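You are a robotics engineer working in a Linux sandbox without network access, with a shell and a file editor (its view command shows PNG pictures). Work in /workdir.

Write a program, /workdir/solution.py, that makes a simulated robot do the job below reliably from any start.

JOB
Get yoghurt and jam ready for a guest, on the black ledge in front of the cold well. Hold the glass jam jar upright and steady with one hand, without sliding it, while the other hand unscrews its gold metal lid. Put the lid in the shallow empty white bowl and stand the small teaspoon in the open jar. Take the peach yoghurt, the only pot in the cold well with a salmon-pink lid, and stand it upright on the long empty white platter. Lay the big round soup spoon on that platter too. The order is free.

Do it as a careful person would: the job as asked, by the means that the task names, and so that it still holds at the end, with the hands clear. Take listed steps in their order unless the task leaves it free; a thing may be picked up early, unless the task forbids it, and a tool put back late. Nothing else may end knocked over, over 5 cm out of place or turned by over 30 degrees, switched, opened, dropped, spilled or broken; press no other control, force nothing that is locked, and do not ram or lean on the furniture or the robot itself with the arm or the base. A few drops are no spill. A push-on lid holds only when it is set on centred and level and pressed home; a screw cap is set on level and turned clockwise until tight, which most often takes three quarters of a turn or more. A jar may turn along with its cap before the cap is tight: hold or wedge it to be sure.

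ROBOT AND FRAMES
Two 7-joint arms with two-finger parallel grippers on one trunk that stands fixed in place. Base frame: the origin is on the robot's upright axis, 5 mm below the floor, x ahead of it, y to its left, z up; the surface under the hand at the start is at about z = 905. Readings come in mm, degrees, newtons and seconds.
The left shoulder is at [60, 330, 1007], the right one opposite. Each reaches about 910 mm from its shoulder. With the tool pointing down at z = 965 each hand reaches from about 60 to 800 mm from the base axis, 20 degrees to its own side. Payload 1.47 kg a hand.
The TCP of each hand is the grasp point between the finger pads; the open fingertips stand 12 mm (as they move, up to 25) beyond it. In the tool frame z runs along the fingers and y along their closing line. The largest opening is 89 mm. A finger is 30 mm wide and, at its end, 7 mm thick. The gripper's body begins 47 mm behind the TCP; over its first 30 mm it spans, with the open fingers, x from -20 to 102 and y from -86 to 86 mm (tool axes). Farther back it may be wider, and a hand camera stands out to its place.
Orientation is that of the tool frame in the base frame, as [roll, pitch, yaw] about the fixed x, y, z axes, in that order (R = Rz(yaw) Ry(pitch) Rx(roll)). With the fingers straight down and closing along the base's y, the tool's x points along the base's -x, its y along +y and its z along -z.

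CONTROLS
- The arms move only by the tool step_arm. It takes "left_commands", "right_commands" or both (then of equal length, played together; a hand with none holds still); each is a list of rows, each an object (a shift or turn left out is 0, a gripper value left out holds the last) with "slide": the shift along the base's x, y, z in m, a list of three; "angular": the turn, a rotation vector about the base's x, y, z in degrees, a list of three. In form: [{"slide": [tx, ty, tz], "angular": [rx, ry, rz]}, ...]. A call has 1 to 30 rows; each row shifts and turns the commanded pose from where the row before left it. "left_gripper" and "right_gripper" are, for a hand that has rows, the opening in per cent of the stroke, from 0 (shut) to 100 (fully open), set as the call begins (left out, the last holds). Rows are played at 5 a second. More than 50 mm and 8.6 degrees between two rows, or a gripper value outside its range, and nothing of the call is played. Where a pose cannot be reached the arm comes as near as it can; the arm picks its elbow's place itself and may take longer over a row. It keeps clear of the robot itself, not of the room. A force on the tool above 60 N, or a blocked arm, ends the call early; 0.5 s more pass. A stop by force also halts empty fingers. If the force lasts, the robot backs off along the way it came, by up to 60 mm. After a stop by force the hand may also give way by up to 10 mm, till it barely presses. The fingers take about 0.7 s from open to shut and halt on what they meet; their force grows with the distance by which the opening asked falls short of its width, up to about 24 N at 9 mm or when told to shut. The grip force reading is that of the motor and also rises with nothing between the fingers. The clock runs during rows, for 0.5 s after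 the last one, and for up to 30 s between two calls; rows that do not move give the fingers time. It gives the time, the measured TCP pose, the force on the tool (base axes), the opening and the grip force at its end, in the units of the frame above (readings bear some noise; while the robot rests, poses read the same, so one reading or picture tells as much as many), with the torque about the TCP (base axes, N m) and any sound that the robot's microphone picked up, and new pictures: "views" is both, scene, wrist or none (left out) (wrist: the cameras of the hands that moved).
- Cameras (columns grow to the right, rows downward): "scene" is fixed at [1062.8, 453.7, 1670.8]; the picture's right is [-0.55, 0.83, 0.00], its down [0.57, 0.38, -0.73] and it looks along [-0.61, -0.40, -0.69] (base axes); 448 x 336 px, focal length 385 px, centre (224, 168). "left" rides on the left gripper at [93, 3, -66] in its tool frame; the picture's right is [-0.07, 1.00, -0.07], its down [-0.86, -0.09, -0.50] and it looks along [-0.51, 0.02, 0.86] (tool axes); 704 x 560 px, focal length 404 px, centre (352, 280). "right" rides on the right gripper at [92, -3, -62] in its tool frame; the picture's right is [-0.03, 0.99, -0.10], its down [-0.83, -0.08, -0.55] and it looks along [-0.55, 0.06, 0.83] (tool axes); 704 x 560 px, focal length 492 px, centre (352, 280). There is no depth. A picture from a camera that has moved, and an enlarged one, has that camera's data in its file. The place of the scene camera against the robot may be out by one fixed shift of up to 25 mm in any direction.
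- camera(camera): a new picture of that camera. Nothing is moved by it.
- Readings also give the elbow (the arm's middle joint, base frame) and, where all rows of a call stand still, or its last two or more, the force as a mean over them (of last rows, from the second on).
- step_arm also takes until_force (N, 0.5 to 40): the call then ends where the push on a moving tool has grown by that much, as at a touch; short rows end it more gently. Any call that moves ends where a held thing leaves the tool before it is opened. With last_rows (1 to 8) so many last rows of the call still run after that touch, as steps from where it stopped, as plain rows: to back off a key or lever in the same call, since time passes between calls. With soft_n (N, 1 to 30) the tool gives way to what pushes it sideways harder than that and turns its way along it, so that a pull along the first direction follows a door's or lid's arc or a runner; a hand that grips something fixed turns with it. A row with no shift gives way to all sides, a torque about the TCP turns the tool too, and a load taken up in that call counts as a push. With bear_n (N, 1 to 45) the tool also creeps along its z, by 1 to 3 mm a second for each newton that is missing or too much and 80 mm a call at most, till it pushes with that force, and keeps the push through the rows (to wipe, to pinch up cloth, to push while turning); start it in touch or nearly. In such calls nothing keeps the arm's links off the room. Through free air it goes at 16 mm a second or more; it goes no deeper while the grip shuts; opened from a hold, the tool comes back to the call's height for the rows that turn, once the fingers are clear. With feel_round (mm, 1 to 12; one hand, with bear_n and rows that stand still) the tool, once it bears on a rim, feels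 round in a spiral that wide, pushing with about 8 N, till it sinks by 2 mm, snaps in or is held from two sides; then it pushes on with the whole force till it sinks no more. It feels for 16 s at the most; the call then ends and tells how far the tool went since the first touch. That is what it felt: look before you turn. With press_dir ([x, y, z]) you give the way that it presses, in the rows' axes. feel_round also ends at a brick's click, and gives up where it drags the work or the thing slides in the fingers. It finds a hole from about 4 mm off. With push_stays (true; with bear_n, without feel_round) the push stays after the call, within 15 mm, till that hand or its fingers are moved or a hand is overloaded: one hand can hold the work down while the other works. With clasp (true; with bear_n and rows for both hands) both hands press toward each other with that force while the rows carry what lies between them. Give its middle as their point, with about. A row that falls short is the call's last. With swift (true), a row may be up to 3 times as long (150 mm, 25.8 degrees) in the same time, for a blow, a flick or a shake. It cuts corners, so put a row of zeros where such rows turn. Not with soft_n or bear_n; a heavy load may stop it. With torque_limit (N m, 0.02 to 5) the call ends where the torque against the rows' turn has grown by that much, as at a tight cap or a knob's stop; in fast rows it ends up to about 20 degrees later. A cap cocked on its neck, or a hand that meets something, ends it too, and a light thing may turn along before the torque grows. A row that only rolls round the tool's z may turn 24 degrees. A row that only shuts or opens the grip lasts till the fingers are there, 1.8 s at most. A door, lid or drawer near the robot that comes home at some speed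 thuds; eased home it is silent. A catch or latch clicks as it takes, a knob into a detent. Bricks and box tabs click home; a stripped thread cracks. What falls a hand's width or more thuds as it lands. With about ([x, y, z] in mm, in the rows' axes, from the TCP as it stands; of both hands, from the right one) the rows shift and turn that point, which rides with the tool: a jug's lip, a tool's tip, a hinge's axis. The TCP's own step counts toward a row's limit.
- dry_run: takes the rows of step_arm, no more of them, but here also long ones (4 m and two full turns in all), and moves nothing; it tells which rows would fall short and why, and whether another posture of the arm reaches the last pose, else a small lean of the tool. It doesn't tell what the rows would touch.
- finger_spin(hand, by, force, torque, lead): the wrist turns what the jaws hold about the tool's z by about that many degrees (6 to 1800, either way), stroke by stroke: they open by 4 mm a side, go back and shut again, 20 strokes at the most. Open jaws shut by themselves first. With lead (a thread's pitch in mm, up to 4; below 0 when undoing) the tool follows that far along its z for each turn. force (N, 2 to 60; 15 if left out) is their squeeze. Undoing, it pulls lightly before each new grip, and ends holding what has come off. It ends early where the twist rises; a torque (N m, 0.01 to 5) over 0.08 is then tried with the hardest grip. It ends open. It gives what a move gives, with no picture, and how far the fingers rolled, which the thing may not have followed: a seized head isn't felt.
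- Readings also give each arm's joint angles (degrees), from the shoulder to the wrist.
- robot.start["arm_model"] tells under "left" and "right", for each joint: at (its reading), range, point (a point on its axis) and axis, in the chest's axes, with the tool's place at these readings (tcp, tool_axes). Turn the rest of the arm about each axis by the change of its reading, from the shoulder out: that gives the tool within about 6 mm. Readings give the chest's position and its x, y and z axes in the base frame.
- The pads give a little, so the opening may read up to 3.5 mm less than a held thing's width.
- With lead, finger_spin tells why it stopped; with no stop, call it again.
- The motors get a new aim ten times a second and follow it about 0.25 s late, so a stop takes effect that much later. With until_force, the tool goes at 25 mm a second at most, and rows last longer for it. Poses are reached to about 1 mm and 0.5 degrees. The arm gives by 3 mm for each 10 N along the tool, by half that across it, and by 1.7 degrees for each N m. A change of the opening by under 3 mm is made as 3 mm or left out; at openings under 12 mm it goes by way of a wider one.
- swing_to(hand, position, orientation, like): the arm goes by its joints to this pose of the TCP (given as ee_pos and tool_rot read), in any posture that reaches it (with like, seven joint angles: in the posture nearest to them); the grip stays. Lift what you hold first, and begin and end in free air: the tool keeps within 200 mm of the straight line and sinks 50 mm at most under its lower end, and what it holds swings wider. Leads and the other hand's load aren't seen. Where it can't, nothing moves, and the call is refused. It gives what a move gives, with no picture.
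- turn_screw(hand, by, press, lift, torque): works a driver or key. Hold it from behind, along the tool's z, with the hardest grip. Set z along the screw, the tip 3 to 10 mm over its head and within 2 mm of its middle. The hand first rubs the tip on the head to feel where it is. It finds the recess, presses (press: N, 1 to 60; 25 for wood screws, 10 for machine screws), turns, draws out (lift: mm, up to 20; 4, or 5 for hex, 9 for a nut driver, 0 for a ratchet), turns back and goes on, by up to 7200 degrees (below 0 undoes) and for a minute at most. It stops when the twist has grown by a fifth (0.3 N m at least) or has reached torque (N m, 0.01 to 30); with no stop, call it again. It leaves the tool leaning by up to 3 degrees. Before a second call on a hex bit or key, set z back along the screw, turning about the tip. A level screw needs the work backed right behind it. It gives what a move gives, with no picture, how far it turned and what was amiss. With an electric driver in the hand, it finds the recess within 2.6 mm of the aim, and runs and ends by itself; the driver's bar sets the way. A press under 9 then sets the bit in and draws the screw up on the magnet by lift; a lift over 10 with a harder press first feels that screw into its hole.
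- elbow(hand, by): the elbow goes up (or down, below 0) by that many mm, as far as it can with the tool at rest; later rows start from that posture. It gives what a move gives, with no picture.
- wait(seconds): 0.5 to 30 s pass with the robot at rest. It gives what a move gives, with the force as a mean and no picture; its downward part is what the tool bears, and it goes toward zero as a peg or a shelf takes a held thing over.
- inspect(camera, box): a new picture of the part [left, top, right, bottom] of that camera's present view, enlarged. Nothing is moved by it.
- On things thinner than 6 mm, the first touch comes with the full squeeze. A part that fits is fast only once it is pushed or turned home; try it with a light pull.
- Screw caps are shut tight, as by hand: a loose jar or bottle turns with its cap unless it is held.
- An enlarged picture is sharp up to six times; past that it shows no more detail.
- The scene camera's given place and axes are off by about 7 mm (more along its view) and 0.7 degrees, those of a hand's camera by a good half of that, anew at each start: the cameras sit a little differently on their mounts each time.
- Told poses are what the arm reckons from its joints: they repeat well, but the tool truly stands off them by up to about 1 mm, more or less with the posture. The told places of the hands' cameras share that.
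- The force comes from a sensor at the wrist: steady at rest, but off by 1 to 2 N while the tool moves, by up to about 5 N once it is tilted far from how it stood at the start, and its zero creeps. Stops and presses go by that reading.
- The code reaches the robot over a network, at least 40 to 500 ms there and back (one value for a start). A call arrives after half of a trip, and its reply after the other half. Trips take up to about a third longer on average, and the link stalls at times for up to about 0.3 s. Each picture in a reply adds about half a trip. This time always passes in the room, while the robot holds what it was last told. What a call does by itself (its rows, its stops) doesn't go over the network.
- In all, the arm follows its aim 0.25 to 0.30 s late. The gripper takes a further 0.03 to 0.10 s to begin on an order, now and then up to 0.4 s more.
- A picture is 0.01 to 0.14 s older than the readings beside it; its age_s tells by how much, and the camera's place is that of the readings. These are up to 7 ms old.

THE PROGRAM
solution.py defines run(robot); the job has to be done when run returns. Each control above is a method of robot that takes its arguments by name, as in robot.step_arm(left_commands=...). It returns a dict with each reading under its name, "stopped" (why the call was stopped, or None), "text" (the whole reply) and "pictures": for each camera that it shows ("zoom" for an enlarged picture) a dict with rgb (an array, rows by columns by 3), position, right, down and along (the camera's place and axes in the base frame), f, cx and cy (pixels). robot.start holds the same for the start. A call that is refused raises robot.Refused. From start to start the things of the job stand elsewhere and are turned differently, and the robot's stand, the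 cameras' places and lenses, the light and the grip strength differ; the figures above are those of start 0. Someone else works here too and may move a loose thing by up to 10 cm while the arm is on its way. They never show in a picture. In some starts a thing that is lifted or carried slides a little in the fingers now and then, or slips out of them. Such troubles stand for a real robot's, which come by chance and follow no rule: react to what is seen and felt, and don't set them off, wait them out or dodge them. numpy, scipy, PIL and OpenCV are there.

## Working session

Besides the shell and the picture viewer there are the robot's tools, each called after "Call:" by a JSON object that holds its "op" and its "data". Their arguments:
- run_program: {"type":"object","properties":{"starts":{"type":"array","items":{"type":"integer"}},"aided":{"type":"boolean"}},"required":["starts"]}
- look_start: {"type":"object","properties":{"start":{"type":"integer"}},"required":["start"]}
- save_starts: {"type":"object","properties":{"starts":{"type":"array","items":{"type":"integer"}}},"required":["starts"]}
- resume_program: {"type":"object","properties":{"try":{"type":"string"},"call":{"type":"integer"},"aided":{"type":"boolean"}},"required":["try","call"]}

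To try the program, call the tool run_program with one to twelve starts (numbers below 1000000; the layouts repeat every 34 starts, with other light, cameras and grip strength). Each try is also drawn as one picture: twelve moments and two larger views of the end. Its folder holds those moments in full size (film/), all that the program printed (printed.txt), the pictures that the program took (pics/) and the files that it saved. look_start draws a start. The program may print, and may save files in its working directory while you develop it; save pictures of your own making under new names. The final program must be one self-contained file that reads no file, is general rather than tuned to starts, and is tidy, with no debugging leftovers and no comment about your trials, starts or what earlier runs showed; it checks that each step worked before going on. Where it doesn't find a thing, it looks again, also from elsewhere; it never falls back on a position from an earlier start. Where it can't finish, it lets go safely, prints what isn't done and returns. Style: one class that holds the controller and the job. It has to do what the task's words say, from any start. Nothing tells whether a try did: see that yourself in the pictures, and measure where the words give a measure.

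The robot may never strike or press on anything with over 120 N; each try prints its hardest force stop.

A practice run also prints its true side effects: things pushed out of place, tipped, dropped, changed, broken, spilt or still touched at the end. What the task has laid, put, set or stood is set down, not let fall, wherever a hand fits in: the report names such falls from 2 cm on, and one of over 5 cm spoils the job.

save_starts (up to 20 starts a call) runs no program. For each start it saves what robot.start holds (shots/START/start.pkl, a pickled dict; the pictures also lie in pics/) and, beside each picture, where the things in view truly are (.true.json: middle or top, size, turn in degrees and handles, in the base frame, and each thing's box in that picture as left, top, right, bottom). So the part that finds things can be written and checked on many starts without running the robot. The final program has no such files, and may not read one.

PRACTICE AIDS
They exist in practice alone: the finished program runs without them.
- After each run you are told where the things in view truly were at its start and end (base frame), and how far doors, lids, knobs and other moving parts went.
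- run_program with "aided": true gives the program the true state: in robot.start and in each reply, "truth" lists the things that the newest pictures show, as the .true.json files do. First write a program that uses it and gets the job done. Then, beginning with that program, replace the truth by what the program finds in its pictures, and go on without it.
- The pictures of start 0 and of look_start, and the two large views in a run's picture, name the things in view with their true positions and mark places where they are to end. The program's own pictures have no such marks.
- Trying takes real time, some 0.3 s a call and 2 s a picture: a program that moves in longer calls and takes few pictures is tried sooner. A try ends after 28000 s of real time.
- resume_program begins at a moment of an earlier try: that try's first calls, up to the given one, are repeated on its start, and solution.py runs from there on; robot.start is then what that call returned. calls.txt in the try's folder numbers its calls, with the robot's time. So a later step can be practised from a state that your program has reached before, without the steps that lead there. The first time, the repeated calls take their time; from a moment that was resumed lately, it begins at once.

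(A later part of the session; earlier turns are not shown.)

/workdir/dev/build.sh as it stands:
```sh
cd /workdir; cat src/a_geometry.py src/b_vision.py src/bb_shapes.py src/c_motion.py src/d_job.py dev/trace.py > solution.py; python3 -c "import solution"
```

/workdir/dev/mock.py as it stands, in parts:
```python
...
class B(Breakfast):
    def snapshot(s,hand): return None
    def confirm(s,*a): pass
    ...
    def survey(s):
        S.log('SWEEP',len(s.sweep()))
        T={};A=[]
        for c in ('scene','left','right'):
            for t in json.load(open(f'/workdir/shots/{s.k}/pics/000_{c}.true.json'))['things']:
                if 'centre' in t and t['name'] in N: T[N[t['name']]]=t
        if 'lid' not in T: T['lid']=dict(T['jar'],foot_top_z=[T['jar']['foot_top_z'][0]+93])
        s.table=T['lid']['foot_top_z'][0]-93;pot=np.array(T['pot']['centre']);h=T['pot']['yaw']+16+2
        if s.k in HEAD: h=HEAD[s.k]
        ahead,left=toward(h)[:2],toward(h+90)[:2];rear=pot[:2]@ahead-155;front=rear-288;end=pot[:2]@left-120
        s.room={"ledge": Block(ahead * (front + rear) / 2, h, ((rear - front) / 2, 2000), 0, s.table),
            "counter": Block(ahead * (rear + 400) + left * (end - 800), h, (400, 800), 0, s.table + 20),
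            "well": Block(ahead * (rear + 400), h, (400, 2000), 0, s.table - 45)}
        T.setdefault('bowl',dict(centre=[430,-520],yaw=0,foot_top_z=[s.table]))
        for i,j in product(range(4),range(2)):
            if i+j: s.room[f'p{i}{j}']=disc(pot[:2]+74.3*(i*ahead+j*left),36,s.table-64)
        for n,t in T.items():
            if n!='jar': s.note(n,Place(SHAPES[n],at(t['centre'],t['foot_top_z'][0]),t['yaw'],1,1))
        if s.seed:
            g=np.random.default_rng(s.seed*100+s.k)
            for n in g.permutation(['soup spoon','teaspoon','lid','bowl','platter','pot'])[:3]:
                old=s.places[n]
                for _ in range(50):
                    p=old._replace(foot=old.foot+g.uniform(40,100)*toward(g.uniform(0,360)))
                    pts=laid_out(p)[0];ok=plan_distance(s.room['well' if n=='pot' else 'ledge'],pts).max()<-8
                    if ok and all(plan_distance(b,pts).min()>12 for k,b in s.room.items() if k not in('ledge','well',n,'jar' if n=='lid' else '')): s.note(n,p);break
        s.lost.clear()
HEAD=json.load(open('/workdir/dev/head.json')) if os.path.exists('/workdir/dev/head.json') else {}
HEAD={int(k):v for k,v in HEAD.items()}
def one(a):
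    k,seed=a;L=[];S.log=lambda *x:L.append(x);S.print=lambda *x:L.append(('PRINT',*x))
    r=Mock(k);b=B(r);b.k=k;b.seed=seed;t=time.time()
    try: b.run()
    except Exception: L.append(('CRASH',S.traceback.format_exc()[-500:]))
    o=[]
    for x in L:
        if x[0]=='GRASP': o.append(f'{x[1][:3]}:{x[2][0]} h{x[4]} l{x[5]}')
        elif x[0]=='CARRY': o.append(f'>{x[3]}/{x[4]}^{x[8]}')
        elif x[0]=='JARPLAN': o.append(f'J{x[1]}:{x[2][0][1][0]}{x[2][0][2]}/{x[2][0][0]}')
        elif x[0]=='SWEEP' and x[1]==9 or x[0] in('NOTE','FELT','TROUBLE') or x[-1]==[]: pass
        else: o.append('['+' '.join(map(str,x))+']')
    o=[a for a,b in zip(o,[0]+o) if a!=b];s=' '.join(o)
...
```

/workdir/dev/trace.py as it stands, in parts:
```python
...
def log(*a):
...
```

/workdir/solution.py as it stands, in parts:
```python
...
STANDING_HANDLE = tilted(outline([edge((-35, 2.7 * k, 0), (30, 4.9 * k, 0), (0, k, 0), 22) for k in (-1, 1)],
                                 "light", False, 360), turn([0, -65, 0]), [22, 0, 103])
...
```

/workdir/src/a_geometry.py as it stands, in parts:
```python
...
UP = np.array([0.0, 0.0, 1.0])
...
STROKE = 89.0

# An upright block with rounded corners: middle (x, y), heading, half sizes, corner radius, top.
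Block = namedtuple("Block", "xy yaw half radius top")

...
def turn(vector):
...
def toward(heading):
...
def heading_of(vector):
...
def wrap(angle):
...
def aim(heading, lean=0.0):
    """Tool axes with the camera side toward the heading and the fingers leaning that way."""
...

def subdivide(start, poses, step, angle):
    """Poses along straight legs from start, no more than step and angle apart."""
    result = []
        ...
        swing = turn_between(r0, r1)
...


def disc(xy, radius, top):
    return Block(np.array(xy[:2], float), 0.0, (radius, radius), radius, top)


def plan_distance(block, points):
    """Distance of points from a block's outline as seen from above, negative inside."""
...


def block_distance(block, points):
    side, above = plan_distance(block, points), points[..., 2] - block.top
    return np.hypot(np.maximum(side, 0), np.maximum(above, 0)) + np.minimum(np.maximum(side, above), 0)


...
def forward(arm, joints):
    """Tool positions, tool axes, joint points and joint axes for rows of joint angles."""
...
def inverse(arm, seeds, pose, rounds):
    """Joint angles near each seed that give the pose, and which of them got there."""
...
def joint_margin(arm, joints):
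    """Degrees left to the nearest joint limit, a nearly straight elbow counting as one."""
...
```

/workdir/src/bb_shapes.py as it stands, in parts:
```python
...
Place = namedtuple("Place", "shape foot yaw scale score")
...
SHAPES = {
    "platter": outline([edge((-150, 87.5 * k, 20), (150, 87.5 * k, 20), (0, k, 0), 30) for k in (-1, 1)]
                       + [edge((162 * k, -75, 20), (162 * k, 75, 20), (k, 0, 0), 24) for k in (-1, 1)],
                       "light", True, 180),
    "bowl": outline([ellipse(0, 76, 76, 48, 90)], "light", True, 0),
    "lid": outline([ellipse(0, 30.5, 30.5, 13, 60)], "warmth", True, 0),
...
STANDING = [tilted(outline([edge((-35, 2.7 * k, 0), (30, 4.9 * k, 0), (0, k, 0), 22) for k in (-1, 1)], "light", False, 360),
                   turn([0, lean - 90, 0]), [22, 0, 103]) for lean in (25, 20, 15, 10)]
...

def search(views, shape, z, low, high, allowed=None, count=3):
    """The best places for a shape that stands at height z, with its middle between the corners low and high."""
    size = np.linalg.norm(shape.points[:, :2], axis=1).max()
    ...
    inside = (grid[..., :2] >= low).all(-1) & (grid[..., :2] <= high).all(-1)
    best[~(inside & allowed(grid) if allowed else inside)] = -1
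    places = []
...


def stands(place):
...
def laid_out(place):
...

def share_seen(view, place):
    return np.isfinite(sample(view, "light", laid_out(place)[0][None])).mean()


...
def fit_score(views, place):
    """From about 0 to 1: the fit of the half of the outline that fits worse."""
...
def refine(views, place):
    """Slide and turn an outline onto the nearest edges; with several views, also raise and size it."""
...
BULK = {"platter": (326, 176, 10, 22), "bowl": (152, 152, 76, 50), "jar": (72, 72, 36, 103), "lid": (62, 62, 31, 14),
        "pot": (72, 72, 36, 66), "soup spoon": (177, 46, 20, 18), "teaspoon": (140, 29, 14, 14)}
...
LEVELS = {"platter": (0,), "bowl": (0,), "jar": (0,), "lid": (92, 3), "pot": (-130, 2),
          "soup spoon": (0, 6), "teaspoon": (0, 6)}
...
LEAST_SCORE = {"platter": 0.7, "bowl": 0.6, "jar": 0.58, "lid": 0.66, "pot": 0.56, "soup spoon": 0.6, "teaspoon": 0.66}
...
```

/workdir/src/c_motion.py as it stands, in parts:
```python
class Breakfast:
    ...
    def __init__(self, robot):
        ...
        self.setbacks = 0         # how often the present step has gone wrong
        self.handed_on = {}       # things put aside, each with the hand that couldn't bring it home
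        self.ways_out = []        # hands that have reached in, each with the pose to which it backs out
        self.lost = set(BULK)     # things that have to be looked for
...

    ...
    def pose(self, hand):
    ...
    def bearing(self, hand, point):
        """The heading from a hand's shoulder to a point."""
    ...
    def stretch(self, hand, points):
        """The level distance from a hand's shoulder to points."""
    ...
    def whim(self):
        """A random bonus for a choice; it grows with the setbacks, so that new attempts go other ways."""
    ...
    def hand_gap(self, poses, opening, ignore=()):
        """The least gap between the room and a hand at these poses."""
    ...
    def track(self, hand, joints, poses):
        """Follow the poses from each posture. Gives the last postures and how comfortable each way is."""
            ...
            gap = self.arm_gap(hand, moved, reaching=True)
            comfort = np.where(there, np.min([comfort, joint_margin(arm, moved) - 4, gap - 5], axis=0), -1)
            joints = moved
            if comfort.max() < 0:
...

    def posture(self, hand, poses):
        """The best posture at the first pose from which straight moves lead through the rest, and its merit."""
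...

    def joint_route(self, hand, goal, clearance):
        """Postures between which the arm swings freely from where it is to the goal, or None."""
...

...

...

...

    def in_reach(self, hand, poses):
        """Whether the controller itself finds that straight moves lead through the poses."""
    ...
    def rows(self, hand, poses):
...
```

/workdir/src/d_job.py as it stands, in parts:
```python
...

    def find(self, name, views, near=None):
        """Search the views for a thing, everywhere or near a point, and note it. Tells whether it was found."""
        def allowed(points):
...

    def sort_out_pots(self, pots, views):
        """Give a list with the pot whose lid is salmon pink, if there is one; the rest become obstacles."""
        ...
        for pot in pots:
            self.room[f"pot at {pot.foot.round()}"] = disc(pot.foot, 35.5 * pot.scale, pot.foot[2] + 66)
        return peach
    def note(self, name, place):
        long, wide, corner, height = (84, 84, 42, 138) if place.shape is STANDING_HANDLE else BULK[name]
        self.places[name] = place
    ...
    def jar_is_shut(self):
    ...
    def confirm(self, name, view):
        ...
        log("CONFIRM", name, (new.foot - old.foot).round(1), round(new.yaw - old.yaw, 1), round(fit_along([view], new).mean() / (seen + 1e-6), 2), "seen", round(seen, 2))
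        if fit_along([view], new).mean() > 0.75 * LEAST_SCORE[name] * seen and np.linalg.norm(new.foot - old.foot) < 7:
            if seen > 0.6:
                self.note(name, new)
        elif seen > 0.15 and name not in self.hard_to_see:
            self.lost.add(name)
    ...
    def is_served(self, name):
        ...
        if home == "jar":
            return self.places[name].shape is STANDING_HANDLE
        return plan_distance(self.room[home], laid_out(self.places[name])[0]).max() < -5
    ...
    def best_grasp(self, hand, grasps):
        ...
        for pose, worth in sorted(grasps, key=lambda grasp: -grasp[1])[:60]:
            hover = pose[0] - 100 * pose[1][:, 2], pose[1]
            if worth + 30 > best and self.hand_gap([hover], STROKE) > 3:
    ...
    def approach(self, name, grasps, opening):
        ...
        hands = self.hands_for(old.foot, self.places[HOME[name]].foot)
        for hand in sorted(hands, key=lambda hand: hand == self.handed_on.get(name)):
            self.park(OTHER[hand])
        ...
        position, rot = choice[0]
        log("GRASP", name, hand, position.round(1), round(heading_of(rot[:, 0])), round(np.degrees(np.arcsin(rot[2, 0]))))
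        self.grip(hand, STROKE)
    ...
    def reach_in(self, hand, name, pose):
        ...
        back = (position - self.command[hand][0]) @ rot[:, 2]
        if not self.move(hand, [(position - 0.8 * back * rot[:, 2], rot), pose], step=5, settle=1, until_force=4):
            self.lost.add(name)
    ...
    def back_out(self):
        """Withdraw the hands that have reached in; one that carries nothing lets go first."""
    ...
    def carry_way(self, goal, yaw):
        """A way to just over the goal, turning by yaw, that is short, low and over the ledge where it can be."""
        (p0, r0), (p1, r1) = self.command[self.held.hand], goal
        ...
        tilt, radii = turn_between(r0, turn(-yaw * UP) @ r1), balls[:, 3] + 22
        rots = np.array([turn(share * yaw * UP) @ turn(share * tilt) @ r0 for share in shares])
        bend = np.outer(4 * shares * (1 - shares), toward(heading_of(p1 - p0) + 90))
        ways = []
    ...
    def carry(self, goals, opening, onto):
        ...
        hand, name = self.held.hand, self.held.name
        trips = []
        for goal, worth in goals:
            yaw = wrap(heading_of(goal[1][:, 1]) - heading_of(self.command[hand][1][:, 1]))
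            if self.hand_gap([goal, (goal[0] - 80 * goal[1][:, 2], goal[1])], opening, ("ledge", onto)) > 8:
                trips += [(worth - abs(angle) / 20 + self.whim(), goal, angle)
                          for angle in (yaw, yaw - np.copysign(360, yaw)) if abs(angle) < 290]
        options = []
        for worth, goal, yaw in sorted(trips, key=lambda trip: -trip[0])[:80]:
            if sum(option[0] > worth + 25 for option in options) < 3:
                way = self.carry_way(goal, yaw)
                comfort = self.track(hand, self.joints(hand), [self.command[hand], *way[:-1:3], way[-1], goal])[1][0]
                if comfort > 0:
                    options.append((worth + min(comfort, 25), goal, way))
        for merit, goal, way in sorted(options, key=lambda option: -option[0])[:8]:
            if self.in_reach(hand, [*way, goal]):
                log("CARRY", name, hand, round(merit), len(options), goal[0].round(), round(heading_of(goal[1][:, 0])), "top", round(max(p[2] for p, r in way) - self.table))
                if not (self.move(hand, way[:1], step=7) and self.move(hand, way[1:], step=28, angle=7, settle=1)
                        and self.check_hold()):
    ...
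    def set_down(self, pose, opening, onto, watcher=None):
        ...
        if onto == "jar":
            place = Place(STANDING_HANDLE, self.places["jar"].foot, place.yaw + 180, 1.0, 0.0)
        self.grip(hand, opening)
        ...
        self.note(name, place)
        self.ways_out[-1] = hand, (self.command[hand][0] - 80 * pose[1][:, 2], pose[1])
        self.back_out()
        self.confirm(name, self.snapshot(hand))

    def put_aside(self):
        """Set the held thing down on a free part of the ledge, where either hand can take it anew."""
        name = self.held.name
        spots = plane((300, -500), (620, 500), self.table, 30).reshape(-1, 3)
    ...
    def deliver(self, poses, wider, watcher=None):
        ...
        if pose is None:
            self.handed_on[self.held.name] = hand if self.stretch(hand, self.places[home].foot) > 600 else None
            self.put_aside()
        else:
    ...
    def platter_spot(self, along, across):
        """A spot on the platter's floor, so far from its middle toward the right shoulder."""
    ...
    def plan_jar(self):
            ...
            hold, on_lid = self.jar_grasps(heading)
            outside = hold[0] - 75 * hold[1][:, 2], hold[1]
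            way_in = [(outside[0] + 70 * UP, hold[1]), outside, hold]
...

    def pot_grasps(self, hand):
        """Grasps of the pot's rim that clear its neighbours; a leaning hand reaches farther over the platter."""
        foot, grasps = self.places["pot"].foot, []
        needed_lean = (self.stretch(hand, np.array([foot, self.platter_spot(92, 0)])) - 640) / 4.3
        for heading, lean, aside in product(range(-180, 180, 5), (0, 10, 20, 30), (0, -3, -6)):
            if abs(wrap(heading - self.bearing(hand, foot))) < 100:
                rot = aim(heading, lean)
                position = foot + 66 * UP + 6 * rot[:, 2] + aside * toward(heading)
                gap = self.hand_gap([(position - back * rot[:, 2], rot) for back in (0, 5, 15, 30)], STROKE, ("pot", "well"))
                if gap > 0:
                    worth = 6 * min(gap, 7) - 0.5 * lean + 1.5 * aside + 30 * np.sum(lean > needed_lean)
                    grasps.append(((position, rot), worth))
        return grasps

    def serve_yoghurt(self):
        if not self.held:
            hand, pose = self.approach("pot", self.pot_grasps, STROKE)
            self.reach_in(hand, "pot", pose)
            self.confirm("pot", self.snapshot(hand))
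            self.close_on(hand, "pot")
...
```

```bash
cd /workdir && ls runs/013_start7 runs/014_start4 && cat runs/014_start4/printed.txt | head -30; cut -c1-200 runs/014_start4/log.txt | sed -e 's/ q \[[^]]*\]//' | grep -v swing | head -70; tail -30 solution.py
```

```text
runs/013_start7:
calls.txt
film
film.png
log.txt
pics
printed.txt
solution.py

runs/014_start4:
calls.txt
film
film.png
log.txt
pics
printed.txt
solution.py
      TRUE jar [505, -102, 948] 76.0 0 [896.0, 999.0] 
      TRUE lid [513, -306, 909] 39.0 0 [902.0, 916.0] 
      TRUE tea [496, -478, 903] -29.0 0 [896.0, 911.0] [[479.0, -469.0, 903.0]]
      TRUE pot [735, -309, 799] -19.0 0 [766.0, 832.0] 
      TRUE platter [495, 162, 907] -91.0 0 [896.0, 917.0] 
      TRUE soup [481, 198, 910] -91.0 0 [900.0, 919.0] [[481.0, 223.0, 909.0]]
1 <module>/run/move r 2  t 242.5 [731.3, -311.1, 922.6] [-180, 0, 40] F [0.8, -0.1, -0.4] w 88.7 0.0   
2 _run_code/<module>/run camera {'camera': 'right'} 
3 <module>/run/move r 24 {'until_force': 4} t 248.1 [731.4, -310.2, 827.0] [-180, 0, 40] F [0.7, 0.1, -0.4] w 88.7 0.1   
DEPTH 6
4 <module>/run/grip r 1 {'right_gripper': 0.0} t 249.9 [731.1, -310.4, 827.7] [180, 0, 40] F [0.2, 0.4, 1.7] w 69.5 25.2   
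5 <module>/run/grip r 1 {'right_gripper': 100.0} t 251.0 [731.1, -310.5, 826.6] [180, 0, 40] F [0.6, 0.2, -0.6] w 88.7 0.1   
6 <module>/run/move r 2 {'until_force': 4} t 252.2 [731.0, -310.7, 818.8] [180, 0, 40] F [0.8, 0.2, -0.4] w 88.7 0.0   
DEPTH 14
7 <module>/run/grip r 1 {'right_gripper': 0.0} t 253.8 [731.1, -310.7, 819.2] [-180, 0, 40] F [0.8, 0.1, -0.5] w 69.2 24.8   
8 <module>/run/grip r 1 {'right_gripper': 100.0} t 254.8 [731.0, -310.7, 819.0] [-180, 0, 40] F [0.7, 0.3, -0.6] w 88.7 0.1   
9 <module>/run/move r 2 {'until_force': 4} t 255.9 [731.4, -310.7, 812.9] [-180, 0, 40] F [0.7, 0.2, -0.7] w 88.7 0.1   
DEPTH 20
10 <module>/run/grip r 1 {'right_gripper': 0.0} t 257.7 [731.5, -310.5, 813.7] [-180, 0, 40] F [0.7, 0.2, 1.7] w 69.2 25.0   
11 _run_code/<module>/run camera {'camera': 'right'} 
12 <module>/run/grip r 1 {'right_gripper': 100.0} t 259.2 [730.9, -310.2, 812.9] [180, 0, 40] F [0.6, 0.2, -0.5] w 88.7 0.2   
13 <module>/run/move r 1 {'until_force': 4} t 260.0 [731.1, -310.4, 808.1] [180, 0, 40] F [0.6, 0.1, -0.3] w 88.7 0.1   
DEPTH 24
14 <module>/run/grip r 1 {'right_gripper': 0.0} t 261.8 [731.2, -310.4, 808.4] [180, 0, 40] F [0.7, 0.0, -0.5] w 70.5 22.2   
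      TRUE pot [734, -309, 801] -19.0 0 [768.0, 834.0] 
15 <module>/run/grip r 1 {'right_gripper': 100.0} t 262.9 [731.3, -310.4, 808.6] [180, 0, 40] F [0.8, 0.2, -0.6] w 88.3 0.0   
      TRUE pot [734, -309, 799] -19.0 0 [766.0, 832.0] 
16 <module>/run/move r 1 {'until_force': 4} t 263.8 [731.0, -310.3, 805.0] [-180, 0, 40] F [0.9, -0.1, -0.4] w 88.3 0.0   
DEPTH 28
17 <module>/run/grip r 1 {'right_gripper': 0.0} t 265.4 [730.6, -310.7, 804.2] [-180, 0, 40] F [0.6, 0.2, -0.4] w 66.9 21.8   
18 _run_code/<module>/run camera {'camera': 'right'} 
19 <module>/run/grip r 1 {'right_gripper': 100.0} t 266.6 [731.1, -310.4, 805.0] [-180, 0, 40] F [0.4, 0.2, -0.7] w 88.7 0.0   
20 <module>/run/move r 1 {'until_force': 4} t 267.5 [731.3, -310.4, 800.9] [-180, 0, 40] F [0.6, 0.2, -0.5] w 88.7 0.0   
DEPTH 32
21 <module>/run/grip r 1 {'right_gripper': 0.0} t 269.3 [731.3, -310.4, 801.4] [-180, 0, 40] F [0.4, 0.1, -0.4] w 64.0 22.8   
22 <module>/run/grip r 1 {'right_gripper': 100.0} t 270.3 [731.1, -310.4, 801.3] [-180, 0, 40] F [0.8, 0.2, -0.5] w 88.7 0.1   
23 <module>/run/move r 1 {'until_force': 4} t 271.2 [731.3, -310.3, 797.1] [-180, 0, 40] F [0.9, -0.1, -0.6] w 88.7 0.1   
DEPTH 36
24 <module>/run/grip r 1 {'right_gripper': 0.0} t 273.3 [731.7, -310.5, 799.9] [180, 0, 40] F [1.5, 0.2, 3.9] w 62.9 22.5   
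25 _run_code/<module>/run camera {'camera': 'right'} 
26 <module>/run/grip r 1 {'right_gripper': 100.0} t 275.2 [731.5, -310.6, 799.8] [-180, 0, 40] F [0.8, 0.3, -0.6] w 88.7 0.1   
27 <module>/run/move r 2  t 276.2 [731.4, -310.7, 805.3] [-180, 0, 40] F [0.6, 0.0, -0.6] w 88.7 0.1   
28 <module>/run/grip r 1 {'right_gripper': 0.0} t 278.1 [731.1, -310.7, 804.8] [-180, 0, 40] F [0.8, 0.1, -0.7] w 67.3 22.0   
29 run/shift/move r 3  t 279.4 [731.1, -310.5, 819.8] [-180, 0, 40] F [0.6, -0.3, -1.9] w 67.3 21.4   
      TRUE pot [733, -310, 815] -19.0 0 [782.0, 848.0] 
30 <module>/run/grip r 1 {'right_gripper': 76.74157303370787} t 280.8 [731.5, -310.4, 820.2] [-180, 0, 40] F [0.3, -0.8, 0.8] w 70.5 7.2   
      TRUE pot [733, -310, 799] -19.0 0 [766.0, 832.0] 
31 _run_code/<module>/run r 0 {'seconds': 1} t 282.4 [731.5, -310.4, 820.2] [-180, 0, 40] F [1.1, -0.4, 2.0] w 70.5 7.1   
32 <module>/run/grip r 1 {'right_gripper': 80.11235955056179} t 283.3 [731.5, -310.4, 820.2] [-180, 0, 40] F [1.0, -0.5, 1.9] w 70.5 7.3   
33 _run_code/<module>/run r 0 {'seconds': 1} t 284.9 [731.5, -310.4, 820.2] [-180, 0, 40] F [1.0, -0.1, 1.9] w 70.5 7.3   
34 <module>/run/grip r 1 {'right_gripper': 83.48314606741573} t 285.8 [731.1, -310.4, 819.5] [-180, 0, 40] F [0.7, 0.0, -0.5] w 74.5 0.1   
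35 _run_code/<module>/run r 0 {'seconds': 1} t 287.4 [731.3, -310.4, 819.8] [-180, 0, 40] F [0.9, 0.0, -0.8] w 74.5 0.1   
36 <module>/run/grip r 1 {'right_gripper': 100.0} t 288.4 [731.3, -310.4, 819.8] [-180, 0, 40] F [0.8, 0.1, -0.7] w 88.7 0.2   
37 run/shift/move r 15  t 292.1 [730.9, -310.8, 939.2] [-180, 0, 40] F [0.7, 0.1, -0.7] w 88.7 0.1   
            return t
        return call
def run(robot):
    t=Trace(robot);c=_time.process_time()
    t.b=Breakfast(t);t.b.run()
    log('cpu',_time.process_time()-c)

def boot(robot):
    b=Breakfast.__new__(Breakfast);t=Trace(robot);st=robot.start
    b.robot=t;b.state=st
    b.arms={h:read_arm_model(st,h) for h in SIDE};b.command={h:b.pose(h) for h in SIDE};b.held=None;b.setbacks=0
    b.mount={h:(np.array([92.,0,-64]),np.array([[0,1,0],[-.85,0,-.527],[-.527,0,.85]]).T) for h in SIDE}
    b.mount_error={h:np.zeros(6) for h in SIDE};b.places={};b.ways_out=[];b.lost=set();b.fallen=set();b.hard_to_see=set();b.handed_on={}
    b.random=np.random.default_rng(0);b.table=900;b.room={"counter": Block(np.array([900.0, 0.0]), 0.0, (680.0, 2000.0), 0.0, 1010)}
    return b
def run(robot):
    b=boot(robot);h='right'
    rot=aim(40,0);top=np.array([735,-307.6,767+66.])-5*toward(40)
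    b.move(h,[(top+90*UP,rot)]);b.robot.camera(camera=h)
    for d in (6,14,20,24,28,32,36):
        b.move(h,[(top-d*UP,rot)],step=4,until_force=4);log('DEPTH',d)
        b.grip(h,0)
        if d in (20,28,36): b.robot.camera(camera=h)
        b.grip(h,89)
    b.move(h,[(top-28*UP,rot)],step=4);b.grip(h,0)
    b.shift(h,15*UP,step=5)
    w=b.opening(h)
    for o in (w+1,w+4,w+7):
        b.grip(h,o);b.robot.wait(seconds=1)
    b.grip(h,89);b.shift(h,120*UP,step=8)
```

```bash
cd /workdir && cp -r src bak/src_014 && cat > /tmp/e1.py <<'EOF'
import sys; sys.path.insert(0,'/workdir/dev'); from ed import *
# blocks may narrow downward
sub(A,'''# An upright block with rounded corners: middle (x, y), heading, half sizes, corner radius, top.
Block = namedtuple("Block", "xy yaw half radius top")''','''# An upright block with rounded corners: middle (x, y), heading, half sizes, corner radius, top,
# and the slope at which its sides draw in below the top.
Block = namedtuple("Block", "xy yaw half radius top taper", defaults=[0.0])''')
cut(A,'def disc(','def plan_distance','')
sub(A,'''    side, above = plan_distance(block, points), points[..., 2] - block.top
''','''    above = points[..., 2] - block.top
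    side = plan_distance(block, points) - block.taper * np.minimum(above, 0)
''')
# search on a ground block
sub(BB,'''def search(views, shape, z, low, high, allowed=None, count=3):
    """The best places for a shape that stands at height z, with its middle between the corners low and high."""''','''def search(views, shape, z, low, high, ground, count):
    """The best places for a shape at height z, its middle over a block and between the corners low and high."""''')
sub(BB,'''    best[~(inside & allowed(grid) if allowed else inside)] = -1''','''    best[~inside | (plan_distance(ground, grid) > -5)] = -1''')
sub(BB,'''def share_seen(view, place):''','''def overlap(place, other):
    """The share of an outline that runs along another."""
    return np.mean(cdist(laid_out(place)[0][:, :2], laid_out(other)[0][:, :2]).min(1) < 6)


def share_seen(view, place):''')
cut(D,'    def find(self, name, views, near=None):','    def sort_out_pots','''    def candidates(self, name, views, near):
        """The places at which the views may show a thing."""
        places = []
        for level in LEVELS[name]:
            ground, count = ("well", 12) if level < 0 else ("ledge", 3)
            corners = ((550, -600), (1100, 600)) if level < 0 else ((200, -720), (720, 720))
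            if near is not None:
                corners = near[:2] - 180, near[:2] + 180
            places += search(views, SHAPES[name], self.table + level, *corners, self.room[ground], count)
        if name == "teaspoon" and "soup spoon" in self.room:
            places = [place for place in places if overlap(place, self.places["soup spoon"]) < 0.3]
        if name == "teaspoon" and "jar" in self.room and not self.jar_is_shut():
            leans = [Place(shape, self.places["jar"].foot, yaw, 1.0, 0.0) for shape in STANDING for yaw in range(0, 360, 4)]
            places.append(refine(views, max(leans, key=lambda place: fit_score(views, place))))
        return places

    def find(self, name, views, near=None):
        """Search the views for a thing, everywhere or near a point, and note it. Tells whether it was found."""
        def appeal(place):
            return place.score + 0.1 * (near is not None and np.linalg.norm(place.foot - near) < 10)

        places = self.candidates(name, views, near) if views else []
        log("FIND", name, len(views), [(p.foot.round().tolist(), round(p.yaw), round(p.score, 2)) for p in places])
        places = sorted((place for place in places if appeal(place) > LEAST_SCORE[name]), key=appeal, reverse=True)
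        if name == "pot":
            places = self.sort_out_pots(places, views)
        if places:
            self.note(name, places[0])
        return bool(places)

''')
sub(D,'''            self.room[f"pot at {pot.foot.round()}"] = disc(pot.foot, 35.5 * pot.scale, pot.foot[2] + 66)''','''            radius = 35.5 * pot.scale
            self.room[f"pot at {pot.foot.round()}"] = Block(pot.foot[:2], 0, radius, radius, pot.foot[2] + 66, 0.15)''')
sub(D,'if place.shape is STANDING_HANDLE else','if stands(place) else')
sub(D,'return self.places[name].shape is STANDING_HANDLE','return stands(self.places[name])')
sub(D,'Place(STANDING_HANDLE, self.places["jar"].foot, place.yaw + 180, 1.0, 0.0)','Place(STANDING[0], self.places["jar"].foot, place.yaw + 180, 1.0, 0.0)')
sub(D,'''        self.back_out()
        self.confirm(name, self.snapshot(hand))
''','''        self.back_out()
        if stands(place):
            self.lost.add(name)
        else:
            self.confirm(name, self.snapshot(hand))
''')
sub(D,'> 0.75 * LEAST_SCORE[name] * seen','> 0.8 * LEAST_SCORE[name] * seen')
sub(D,'elif seen > 0.15 and','elif seen > 0.3 and')
# deep pot grasps
cut(D,'    def pot_grasps(','    def serve_yoghurt','''    def pot_grasps(self, hand):
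        """Grasps of the pot, best under its rim, that clear its neighbours; a leaning hand reaches farther."""
        foot, grasps = self.places["pot"].foot, []
        needed_lean = (self.stretch(hand, np.array([foot, self.platter_spot(92, 0)])) - 640) / 4.3
        for swing, lean, aside, depth in product(range(-100, 101, 4), (0, 10, 20, 30), (0, 3, 6, 9), (30, 10)):
            heading = self.bearing(hand, foot) + swing
            rot = aim(heading, lean)
            position = foot + 66 * UP + depth * rot[:, 2] - aside * toward(heading)
            gap = 5
            for way_out, opening in ((-rot[:, 2], STROKE), (UP, 66)):
                if gap > 0:
                    poses = [(position + k * way_out, rot) for k in range(0, 50, 8)]
                    gap = min(gap, self.hand_gap(poses, opening, ("pot", "well")))
            if gap > 0:
                worth = 6 * gap + 3 * depth - 0.5 * lean - 0.25 * aside ** 2 + 30 * np.sum(lean > needed_lean)
                grasps.append(((position, rot), worth))
        return grasps

''')
# hand choice after a failed delivery
sub(C,'''        self.handed_on = {}       # things put aside, each with the hand that couldn't bring it home
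''','''        self.dead_ends = []       # a thing and a hand, for each time that it couldn't bring the thing home
''')
sub(D,'''key=lambda hand: hand == self.handed_on.get(name)):''','''key=lambda hand: self.dead_ends.count((name, hand)) // 2):''')
sub(D,'''            self.handed_on[self.held.name] = hand if self.stretch(hand, self.places[home].foot) > 600 else None
''','''            self.dead_ends += [(self.held.name, hand)] * (2 if self.stretch(hand, self.places[home].foot) > 600 else 1)
''')
# postures
sub(C,'''            comfort = np.where(there, np.min([comfort, joint_margin(arm, moved) - 4, gap - 5], axis=0), -1)
''','''            elbow = forward(arm, moved)[2][:, 3, 2] - arm["point"][1, 2]
            comfort = np.where(there, np.min([comfort, joint_margin(arm, moved) - 4, gap - 5, elbow / 3 - 10], 0), -1)
''')
cut(C,'    def posture(self','    def joint_route','''    def plain_posture(self, hand, pose):
        """Roughly the posture for a pose with the elbow up and nothing twisted."""
        swivel = self.bearing(hand, pose[0] - 250 * pose[1][:, 2]) * self.arms[hand]["axis"][0, 2]
        return np.radians([swivel, 10, 0, 100, 0, 70, 0])

    def oddness(self, hand, joints, pose):
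        off = np.degrees(joints - self.plain_posture(hand, pose))
        return np.linalg.norm(off * [0.1, 0, 0.1, 0, 0.08, 0.05, 0.02], axis=-1)

    def posture(self, hand, poses):
        """The best posture at the first pose from which straight moves lead through the rest, and its merit."""
        arm = self.arms[hand]
        scatter = self.random.normal(size=(48, 7)) * np.radians([25, 20, 25, 20, 60, 25, 90])
        seeds = np.clip(self.plain_posture(hand, poses[0]) + scatter, *arm["range"].T)
        joints, there = inverse(arm, seeds, poses[0], 25)
        if not there.any():
            return None, -np.inf
        joints = joints[there]
        comfort = self.track(hand, joints, poses)[1]
        merit = np.where(comfort > 0, comfort - self.oddness(hand, joints, poses[0]), -np.inf)
        return (joints[merit.argmax()] if comfort.max() > 0 else None), merit.max()

''')
sub(D,'''        rots = np.array([turn(share * yaw * UP) @ turn(share * tilt) @ r0 for share in shares])
''','''        split = (abs(yaw) + 0.1) / (abs(yaw) + np.linalg.norm(tilt) + 0.2)
        spans = ([0, split], [split, 1]) if r0[2, 2] < r1[2, 2] else ([1 - split, 1], [0, 1 - split])
        turned, tipped = (np.interp(shares, span, [0, 1]) for span in spans)
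        rots = turn(np.outer(turned, yaw * UP)) @ turn(np.outer(tipped, tilt)) @ r0
''')
sub(D,'''"""A way to just over the goal, turning by yaw, that is short, low and over the ledge where it can be."""''','''"""A short, low way to just over the goal; the hand turns by yaw while it points down the most."""''')
cut(D,'        trips = []\n','                log("CARRY"','''        trips = []
        for goal, worth in goals:
            yaw = wrap(heading_of(goal[1][:, 1]) - heading_of(self.command[hand][1][:, 1]))
            if self.hand_gap([goal, backed(goal, 80)], opening, ("ledge", onto)) > 8:
                trips += [(worth - abs(angle) / 30 + self.whim(), goal, angle)
                          for angle in (yaw, yaw - np.copysign(360, yaw)) if abs(angle) < 290]
        options = []
        for worth, goal, yaw in sorted(trips, key=lambda trip: -trip[0])[:80]:
            if sum(option[0] > worth + 20 for option in options) < 3:
                way = self.carry_way(goal, yaw)
                stops = [self.command[hand], *way[:-1:3], way[-1], goal, backed(goal, 80)]
                joints, comfort = (rows[0] for rows in self.track(hand, self.joints(hand), stops))
                if comfort > 0:
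                    options.append((worth + min(comfort, 25) - self.oddness(hand, joints, goal), goal, way))
        for merit, goal, way in sorted(options, key=lambda option: -option[0])[:8]:
            if self.in_reach(hand, [*way, goal, backed(goal, 80)]):
''')
sub(A,'def subdivide(','''def backed(pose, distance):
    """The pose from which the tool gets to this one by going so far along its fingers."""
    return pose[0] - distance * pose[1][:, 2], pose[1]


def subdivide(''')
sub(D,'hover = pose[0] - 100 * pose[1][:, 2], pose[1]','hover = backed(pose, 100)')
sub(D,'self.ways_out[-1] = hand, (self.command[hand][0] - 80 * pose[1][:, 2], pose[1])','self.ways_out[-1] = hand, backed(self.command[hand], 80)')
sub(D,'outside = hold[0] - 75 * hold[1][:, 2], hold[1]','outside = backed(hold, 75)')
sub(D,'[(position - 0.8 * back * rot[:, 2], rot), pose]','[backed(pose, 0.8 * back), pose]')
sub(D,'''log("GRASP", name, hand, position.round(1), round(heading_of(rot[:, 0])), round(np.degrees(np.arcsin(rot[2, 0]))))''','''log("GRASP", name, hand, position.round(1), round(heading_of(rot[:, 0])), round(np.degrees(np.arcsin(rot[2, 0]))), (rot.T @ (old.foot + BULK[name][3] * UP - position)).round())''')
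EOF
python3 /tmp/e1.py && sh dev/build.sh && sed -i "s/o.append(f'{x\[1\]\[:3\]}:{x\[2\]\[0\]} h{x\[4\]} l{x\[5\]}')/o.append(f'{x[1][:3]}:{x[2][0]} h{x[4]} l{x[5]}'+(f' a{x[6][0]:.0f} d{-x[6][2]:.0f}' if x[1]=='pot' else ''))/" dev/mock.py && grep -n "GRASP" dev/mock.py && time V=260 python3 dev/mock.py "range(34)" | grep -v '^ *$' | head -40
```

```text
74:        if x[0]=='GRASP': o.append(f'{x[1][:3]}:{x[2][0]} h{x[4]} l{x[5]}'+(f' a{x[6][0]:.0f} d{-x[6][2]:.0f}' if x[1]=='pot' else ''))
0 0s [CRASH Traceback (most recent call last):
  File "/workdir/dev/mock.py", line 70, in one
    try: b.run()
         ~~~~~^^
  File "/workdir/solution.py", line 1360, in run
    self.survey()
    ~~~~~~~~~~~^^
  File "/workdir/dev/mock.py", line 53, in survey
1 0s [CRASH Traceback (most recent call last):
  File "/workdir/dev/mock.py", line 70, in one
    try: b.run()
         ~~~~~^^
  File "/workdir/solution.py", line 1360, in run
    self.survey()
    ~~~~~~~~~~~^^
  File "/workdir/dev/mock.py", line 53, in survey
2 0s [CRASH Traceback (most recent call last):
  File "/workdir/dev/mock.py", line 70, in one
    try: b.run()
         ~~~~~^^
  File "/workdir/solution.py", line 1360, in run
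    self.survey()
    ~~~~~~~~~~~^^
  File "/workdir/dev/mock.py", line 53, in survey
3 0s [CRASH Traceback (most recent call last):
  File "/workdir/dev/mock.py", line 70, in one
    try: b.run()
         ~~~~~^^
  File "/workdir/solution.py", line 1360, in run
    self.survey()
    ~~~~~~~~~~~^^
  File "/workdir/dev/mock.py", line 53, in survey
4 0s [CRASH Traceback (most recent call last):
  File "/workdir/dev/mock.py", line 70, in one
    try: b.run()
         ~~~~~^^
  File "/workdir/solution.py", line 1360, in run
    self.survey()
    ~~~~~~~~~~~^^
  File "/workdir/dev/mock.py", line 53, in surveyTraceback (most recent call last):
  File "/workdir/dev/mock.py", line 86, in <module>
    for l in p.imap(one,[(k,seed) for k in ks]): print(l,flush=True,end=' ')
                                                 ~~~~~^^^^^^^^^^^^^^^^^^^^^^
BrokenPipeError: [Errno 32] Broken pipe
Exception ignored on flushing sys.stdout:
BrokenPipeError: [Errno 32] Broken pipe

real	0m4.395s
user	0m7.675s
sys	0m0.227s
```

```bash
cd /workdir && sed -i "s/disc(pot\[:2\]+74.3\*(i\*ahead+j\*left),36,s.table-64)/Block(pot[:2]+74.3*(i*ahead+j*left),0,36,36,s.table-64,0.15)/" dev/mock.py && time V=400 python3 dev/mock.py "range(34)" > /tmp/m.txt; grep -v '^ *$' /tmp/m.txt | sed -e 's/^\([0-9]* [0-9]*s\).* J[0-9]*:[^ ]* />\1 /' | cut -c1-170
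```

```text
>0 22s >21/3^148 pot:r h41 l10 a9 d28 >72/5^73 pot:l h-49 l0 a0 d30 >20/3^81 tea:r h112 l0 >18/6^240
>1 21s [PRINT the left hand can't get out of the way] >33/3^148 pot:r h50 l20 a8 d7 >22/3^101 tea:r h34 l0 >15/6^240
>2 18s >22/3^148 pot:r h47 l10 a9 d28 >14/6^161 tea:r h-92 l0 >4/10^240
>3 18s >22/3^148 pot:r h39 l10 a9 d28 >72/3^58 pot:l h-43 l0 a0 d30 >22/3^80 tea:l h61 l0 >13/7^240
>4 10s >23/3^148 pot:r h42 l10 a9 d28 >21/3^161 tea:r h151 l0 >0/9^240
>5 10s >17/5^148 pot:r h39 l0 a6 d30 >22/3^79 tea:r h162 l0 >0/8^240
>6 16s >21/3^148 pot:r h47 l30 a8 d6 >9/13^100 tea:r h-16 l0 >73/3^117 tea:r h-180 l0 >18/7^240
>7 15s >23/3^148 pot:r h43 l20 a8 d7 >71/3^79 pot:l h-55 l0 a0 d30 >20/3^80 tea:l h110 l0 >80/3^97 tea:r h45 l0 >16/7^240
>8 7s >22/3^148 pot:r h38 l10 a9 d28 >23/3^80 tea:r h-95 l0 >0/7^240
>9 12s >19/4^148 pot:r h38 l10 a9 d28 >23/3^80 tea:r h105 l0 >19/7^240
>10 9s >21/3^148 pot:r h40 l0 a6 d30 >22/3^81 tea:r h86 l0 >5/8^240
>11 14s >17/7^148 pot:r h41 l10 a9 d28 >21/3^80 tea:r h-84 l0 >7/8^240
>12 14s >69/3^148 lid:r h45 l0 >18/4^93 pot:r h48 l30 a8 d6 >21/3^182 tea:r h-128 l0 >10/5^240
>13 15s >18/5^148 pot:r h40 l10 a9 d28 >21/3^80 tea:r h-97 l0 >-1/10^240
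>14 22s >67/3^148 lid:r h30 l0 >22/3^92 pot:r h41 l10 a9 d28 >72/3^58 pot:l h-56 l0 a0 d30 >21/3^152 tea:r h60 l0 >6/3^240
>15 9s >21/3^148 pot:r h45 l20 a8 d7 >21/3^102 tea:r h70 l0 >18/6^240
>16 8s >20/3^148 pot:r h39 l10 a9 d28 >22/3^80 tea:r h175 l0 >-3/4^240
>17 10s >20/4^148 pot:r h45 l10 a9 d28 >21/3^161 tea:r h-95 l0 >8/10^240
>18 12s >22/3^148 pot:r h39 l0 a6 d30 >22/3^81 tea:r h-107 l0 >6/8^240
>19 9s >19/5^148 pot:r h39 l0 a6 d30 >22/3^148 tea:r h-5 l0 >14/9^240
>20 7s >24/3^148 pot:r h39 l10 a9 d28 >18/7^161 tea:l h91 l0 >12/7^240
>21 11s >24/3^148 pot:r h52 l30 a8 d6 >8/9^100 tea:r h-19 l0 >15/7^240
>22 8s >22/3^148 pot:r h46 l10 a9 d28 >22/3^81 tea:r h0 l0 >15/8^240
>23 16s >64/3^148 lid:r h30 l0 >23/3^93 pot:r h48 l30 a8 d6 >0/2^101 tea:l h-62 l0 >16/10^240
>24 13s >19/5^148 pot:r h43 l10 a9 d28 >11/5^81 tea:r h83 l0 >14/8^250
>25 9s >23/3^148 pot:r h45 l30 a8 d6 >19/5^101 tea:r h-86 l0 >9/7^240
>26 13s >19/4^148 pot:r h42 l10 a9 d28 >22/3^80 tea:r h102 l0 >18/6^240
>27 20s >12/11^148 pot:r h45 l10 a9 d28 >71/3^70 pot:l h-36 l0 a0 d30 >21/3^81 tea:l h136 l0 >7/5^240
>28 10s >23/3^148 pot:r h52 l30 a8 d6 >22/3^101 tea:r h138 l0 >18/5^240
>29 21s >18/6^148 pot:r h43 l10 a9 d28 >72/3^72 pot:l h-37 l0 a0 d30 >23/3^80 tea:r h-16 l0 >13/7^240
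>30 19s >18/4^148 pot:r h36 l0 a6 d30 >71/3^72 pot:l h-43 l0 a0 d30 >23/3^80 tea:r h-23 l0 >14/7^240
>31 26s >22/3^148 pot:r h44 l10 a9 d28 >69/3^93 pot:l h-31 l0 a0 d30 >23/3^79 tea:r h-27 l0 >13/9^240
>32 13s >18/4^148 pot:r h48 l10 a9 d28 >22/3^80 tea:r h113 l0 >19/7^240
>33 20s >22/3^148 pot:r h48 l30 a8 d6 >31/3^79 pot:l h-30 l0 a0 d30 >23/3^80 tea:l h-139 l0 >19/7^240
real	4m3.594s
user	7m49.384s
sys	0m0.338s
```

Call:
{"op": "run_program", "data": {"starts": [4,7,8], "aided": true}}

```text
start 4: the program ran to its end; ended at 416 s after 242 calls; force stops 0; side effects: none; picture: runs/015_start4/film.png
truly, at the start (base frame, mm): apricot jam jar middle [505.0, -102.0, 948.0], turned 75.0 degrees; lid middle [505.0, -102.0, 996.0], turned 75.0 degrees; spare bowl top [513.0, -306.0, 902.0], turned 112.0 degrees; teaspoon middle [496.0, -478.0, 903.0], turned -29.0 degrees; jam top [505.0, -102.0, 900.0], turned 75.0 degrees; peach yoghurt pot middle [735.0, -309.0, 799.0], turned -19.0 degrees; spare platter middle [494.0, 162.0, 907.0], turned -91.0 degrees; soup spoon middle [344.0, 35.0, 906.0], turned -97.0 degrees; spare bowl middle [513.0, -306.0, 921.0], turned 112.0 degrees; fridge thermostat middle [288.0, -206.0, 786.0], turned to -25.0 degrees (shut -75.0, open 75.0); fridge switch middle [297.0, -121.0, 789.0], turned to 10.0 degrees (shut -10.0, open 10.0)
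truly, at the end (base frame, mm): apricot jam jar middle [505.0, -102.0, 948.0], turned 76.0 degrees; lid middle [512.0, -303.0, 909.0], turned 39.0 degrees; spare bowl top [512.0, -304.0, 902.0], turned 112.0 degrees; jam top [505.0, -102.0, 900.0], turned 76.0 degrees; peach yoghurt pot middle [490.0, 71.0, 933.0], turned -4.0 degrees; spare platter middle [495.0, 162.0, 907.0], turned -91.0 degrees; soup spoon middle [481.0, 200.0, 910.0], turned -92.0 degrees; spare bowl middle [512.0, -304.0, 921.0], turned 112.0 degrees; cereal bowl middle [577.0, -769.0, 930.0], turned -54.0 degrees
truly, parts that move: fridge thermostat turns from -75 (shut) to 75 (open) degrees: -25 at the start, -25 to -25 on the way, -25 at the end; fridge switch turns from -10 (shut) to 10 (open) degrees: 10 at the start, 10 to 10 on the way, 10 at the end; kitchen scale tare button slides from 0 (shut) to 2 (open) mm: -0 at the start, -0 to -0 on the way, -0 at the end

start 7: the program ran to its end; ended at 524 s after 256 calls; force stops 0; side effects: none; picture: runs/015_start7/film.png
truly, at the start (base frame, mm): apricot jam jar middle [524.0, 191.0, 952.0], turned 24.0 degrees; lid middle [524.0, 191.0, 1001.0], turned 45.0 degrees; spare bowl top [536.0, 22.0, 907.0], turned 0.0 degrees; teaspoon middle [360.0, 143.0, 908.0], turned -70.0 degrees; jam top [524.0, 191.0, 905.0], turned 24.0 degrees; peach yoghurt pot middle [772.0, -247.0, 804.0], turned -19.0 degrees; spare platter middle [512.0, 421.0, 911.0], turned -91.0 degrees; soup spoon middle [365.0, 399.0, 910.0], turned -90.0 degrees; spare bowl middle [536.0, 22.0, 926.0], turned 0.0 degrees; fridge switch middle [334.0, -59.0, 793.0], turned to 10.0 degrees (shut -10.0, open 10.0); fridge thermostat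 middle [326.0, -144.0, 791.0], turned to -25.0 degrees (shut -75.0, open 75.0); serving fork middle [684.0, 337.0, 784.0], turned -108.0 degrees
truly, at the end (base frame, mm): apricot jam jar middle [524.0, 191.0, 952.0], turned 25.0 degrees; lid middle [537.0, 22.0, 914.0], turned 4.0 degrees; spare bowl top [537.0, 22.0, 907.0], turned 0.0 degrees; teaspoon middle [522.0, 191.0, 968.0], turned 48.0 degrees; jam top [524.0, 191.0, 905.0], turned 25.0 degrees; peach yoghurt pot middle [510.0, 330.0, 938.0], turned -19.0 degrees; spare platter middle [512.0, 421.0, 911.0], turned -91.0 degrees; soup spoon middle [499.0, 456.0, 914.0], turned -91.0 degrees; foil lid middle [510.0, 328.0, 971.0], its own corners [[478.0, 314.0, 971.0], [526.0, 297.0, 971.0], [543.0, 346.0, 971.0], [494.0, 362.0, 971.0]], 100% lying open; side plate middle [451.0, 852.0, 942.0], turned -55.0 degrees; side plate middle [451.0, 852.0, 935.0], turned -60.0 degrees; side plate middle [451.0, 852.0, 929.0], turned -48.0 degrees; side plate middle [451.0, 852.0, 923.0], turned -47.0 degrees; side plate middle [451.0, 853.0, 917.0], turned -54.0 degrees; side plate middle [451.0, 852.0, 911.0], turned -68.0 degrees
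truly, parts that move: fridge switch turns from -10 (shut) to 10 (open) degrees: 10 at the start, 10 to 10 on the way, 10 at the end; fridge thermostat turns from -75 (shut) to 75 (open) degrees: -25 at the start, -25 to -25 on the way, -25 at the end; cold well thermostat turns from -75 (shut) to 75 (open) degrees: -25 at the start, -25 to -25 on the way, -25 at the end

start 8: the program ran to its end; ended at 412 s after 233 calls; force stops 0; side effects: none; picture: runs/015_start8/film.png
truly, at the start (base frame, mm): apricot jam jar middle [469.0, -286.0, 951.0], turned -24.0 degrees; lid middle [469.0, -286.0, 1000.0], turned 5.0 degrees; spare bowl top [438.0, -513.0, 906.0], turned 14.0 degrees; teaspoon middle [322.0, -290.0, 907.0], turned 85.0 degrees; jam top [469.0, -286.0, 904.0], turned -24.0 degrees; peach yoghurt pot middle [715.0, -349.0, 803.0], turned -23.0 degrees; spare platter middle [476.0, 14.0, 910.0], turned -95.0 degrees; soup spoon middle [337.0, -27.0, 909.0], turned -92.0 degrees; spare bowl middle [438.0, -513.0, 925.0], turned 14.0 degrees; kitchen scale tare button middle [548.0, -641.0, 919.0], slid to -0.0 (shut 0.0, open 2.0); kitchen scale middle [648.0, -620.0, 909.0], turned -111.0 degrees; foil lid middle [625.0, -100.0, 827.0], its own corners [[596.0, -101.0, 829.0], [631.0, -129.0, 837.0], [653.0, -98.0, 826.0], [618.0, -73.0, 819.0]], 100% lying open; foil lid middle [648.0, -59.0, 832.0], its own corners [[624.0, -58.0, 816.0], [638.0, -76.0, 856.0], [672.0, -60.0, 847.0], [658.0, -44.0, 809.0]], 64% lying open; foil lid middle [650.0, -29.0, 825.0], its own corners [[631.0, -8.0, 819.0], [633.0, -54.0, 816.0], [668.0, -50.0, 832.0], [665.0, -7.0, 834.0]], 100% lying open; cream cheese portion middle [624.0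, -102.0, 820.0], turned -36.0 degrees; cream cheese portion middle [650.0, -66.0, 827.0], turned -48.0 degrees
truly, at the end (base frame, mm): apricot jam jar middle [469.0, -286.0, 951.0], turned -24.0 degrees; lid middle [438.0, -512.0, 913.0], turned -35.0 degrees; spare bowl top [438.0, -512.0, 906.0], turned 13.0 degrees; teaspoon middle [475.0, -274.0, 972.0], turned -123.0 degrees; jam top [469.0, -286.0, 904.0], turned -24.0 degrees; peach yoghurt pot middle [468.0, -79.0, 937.0], turned -24.0 degrees; spare platter middle [476.0, 14.0, 910.0], turned -95.0 degrees; soup spoon middle [464.0, 51.0, 913.0], turned -95.0 degrees; spare bowl middle [438.0, -512.0, 925.0], turned 13.0 degrees; kitchen scale tare button middle [548.0, -641.0, 919.0], slid to -0.0 (shut 0.0, open 2.0); side plate middle [504.0, 775.0, 941.0], turned -100.0 degrees; side plate middle [504.0, 776.0, 935.0], turned -105.0 degrees; side plate middle [504.0, 775.0, 928.0], turned -93.0 degrees; side plate middle [504.0, 775.0, 922.0], turned -93.0 degrees; side plate middle [504.0, 776.0, 916.0], turned -99.0 degrees; side plate middle [504.0, 775.0, 910.0], turned -113.0 degrees
truly, parts that move: kitchen scale tare button slides from 0 (shut) to 2 (open) mm: -0 at the start, -0 to -0 on the way, -0 at the end
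```

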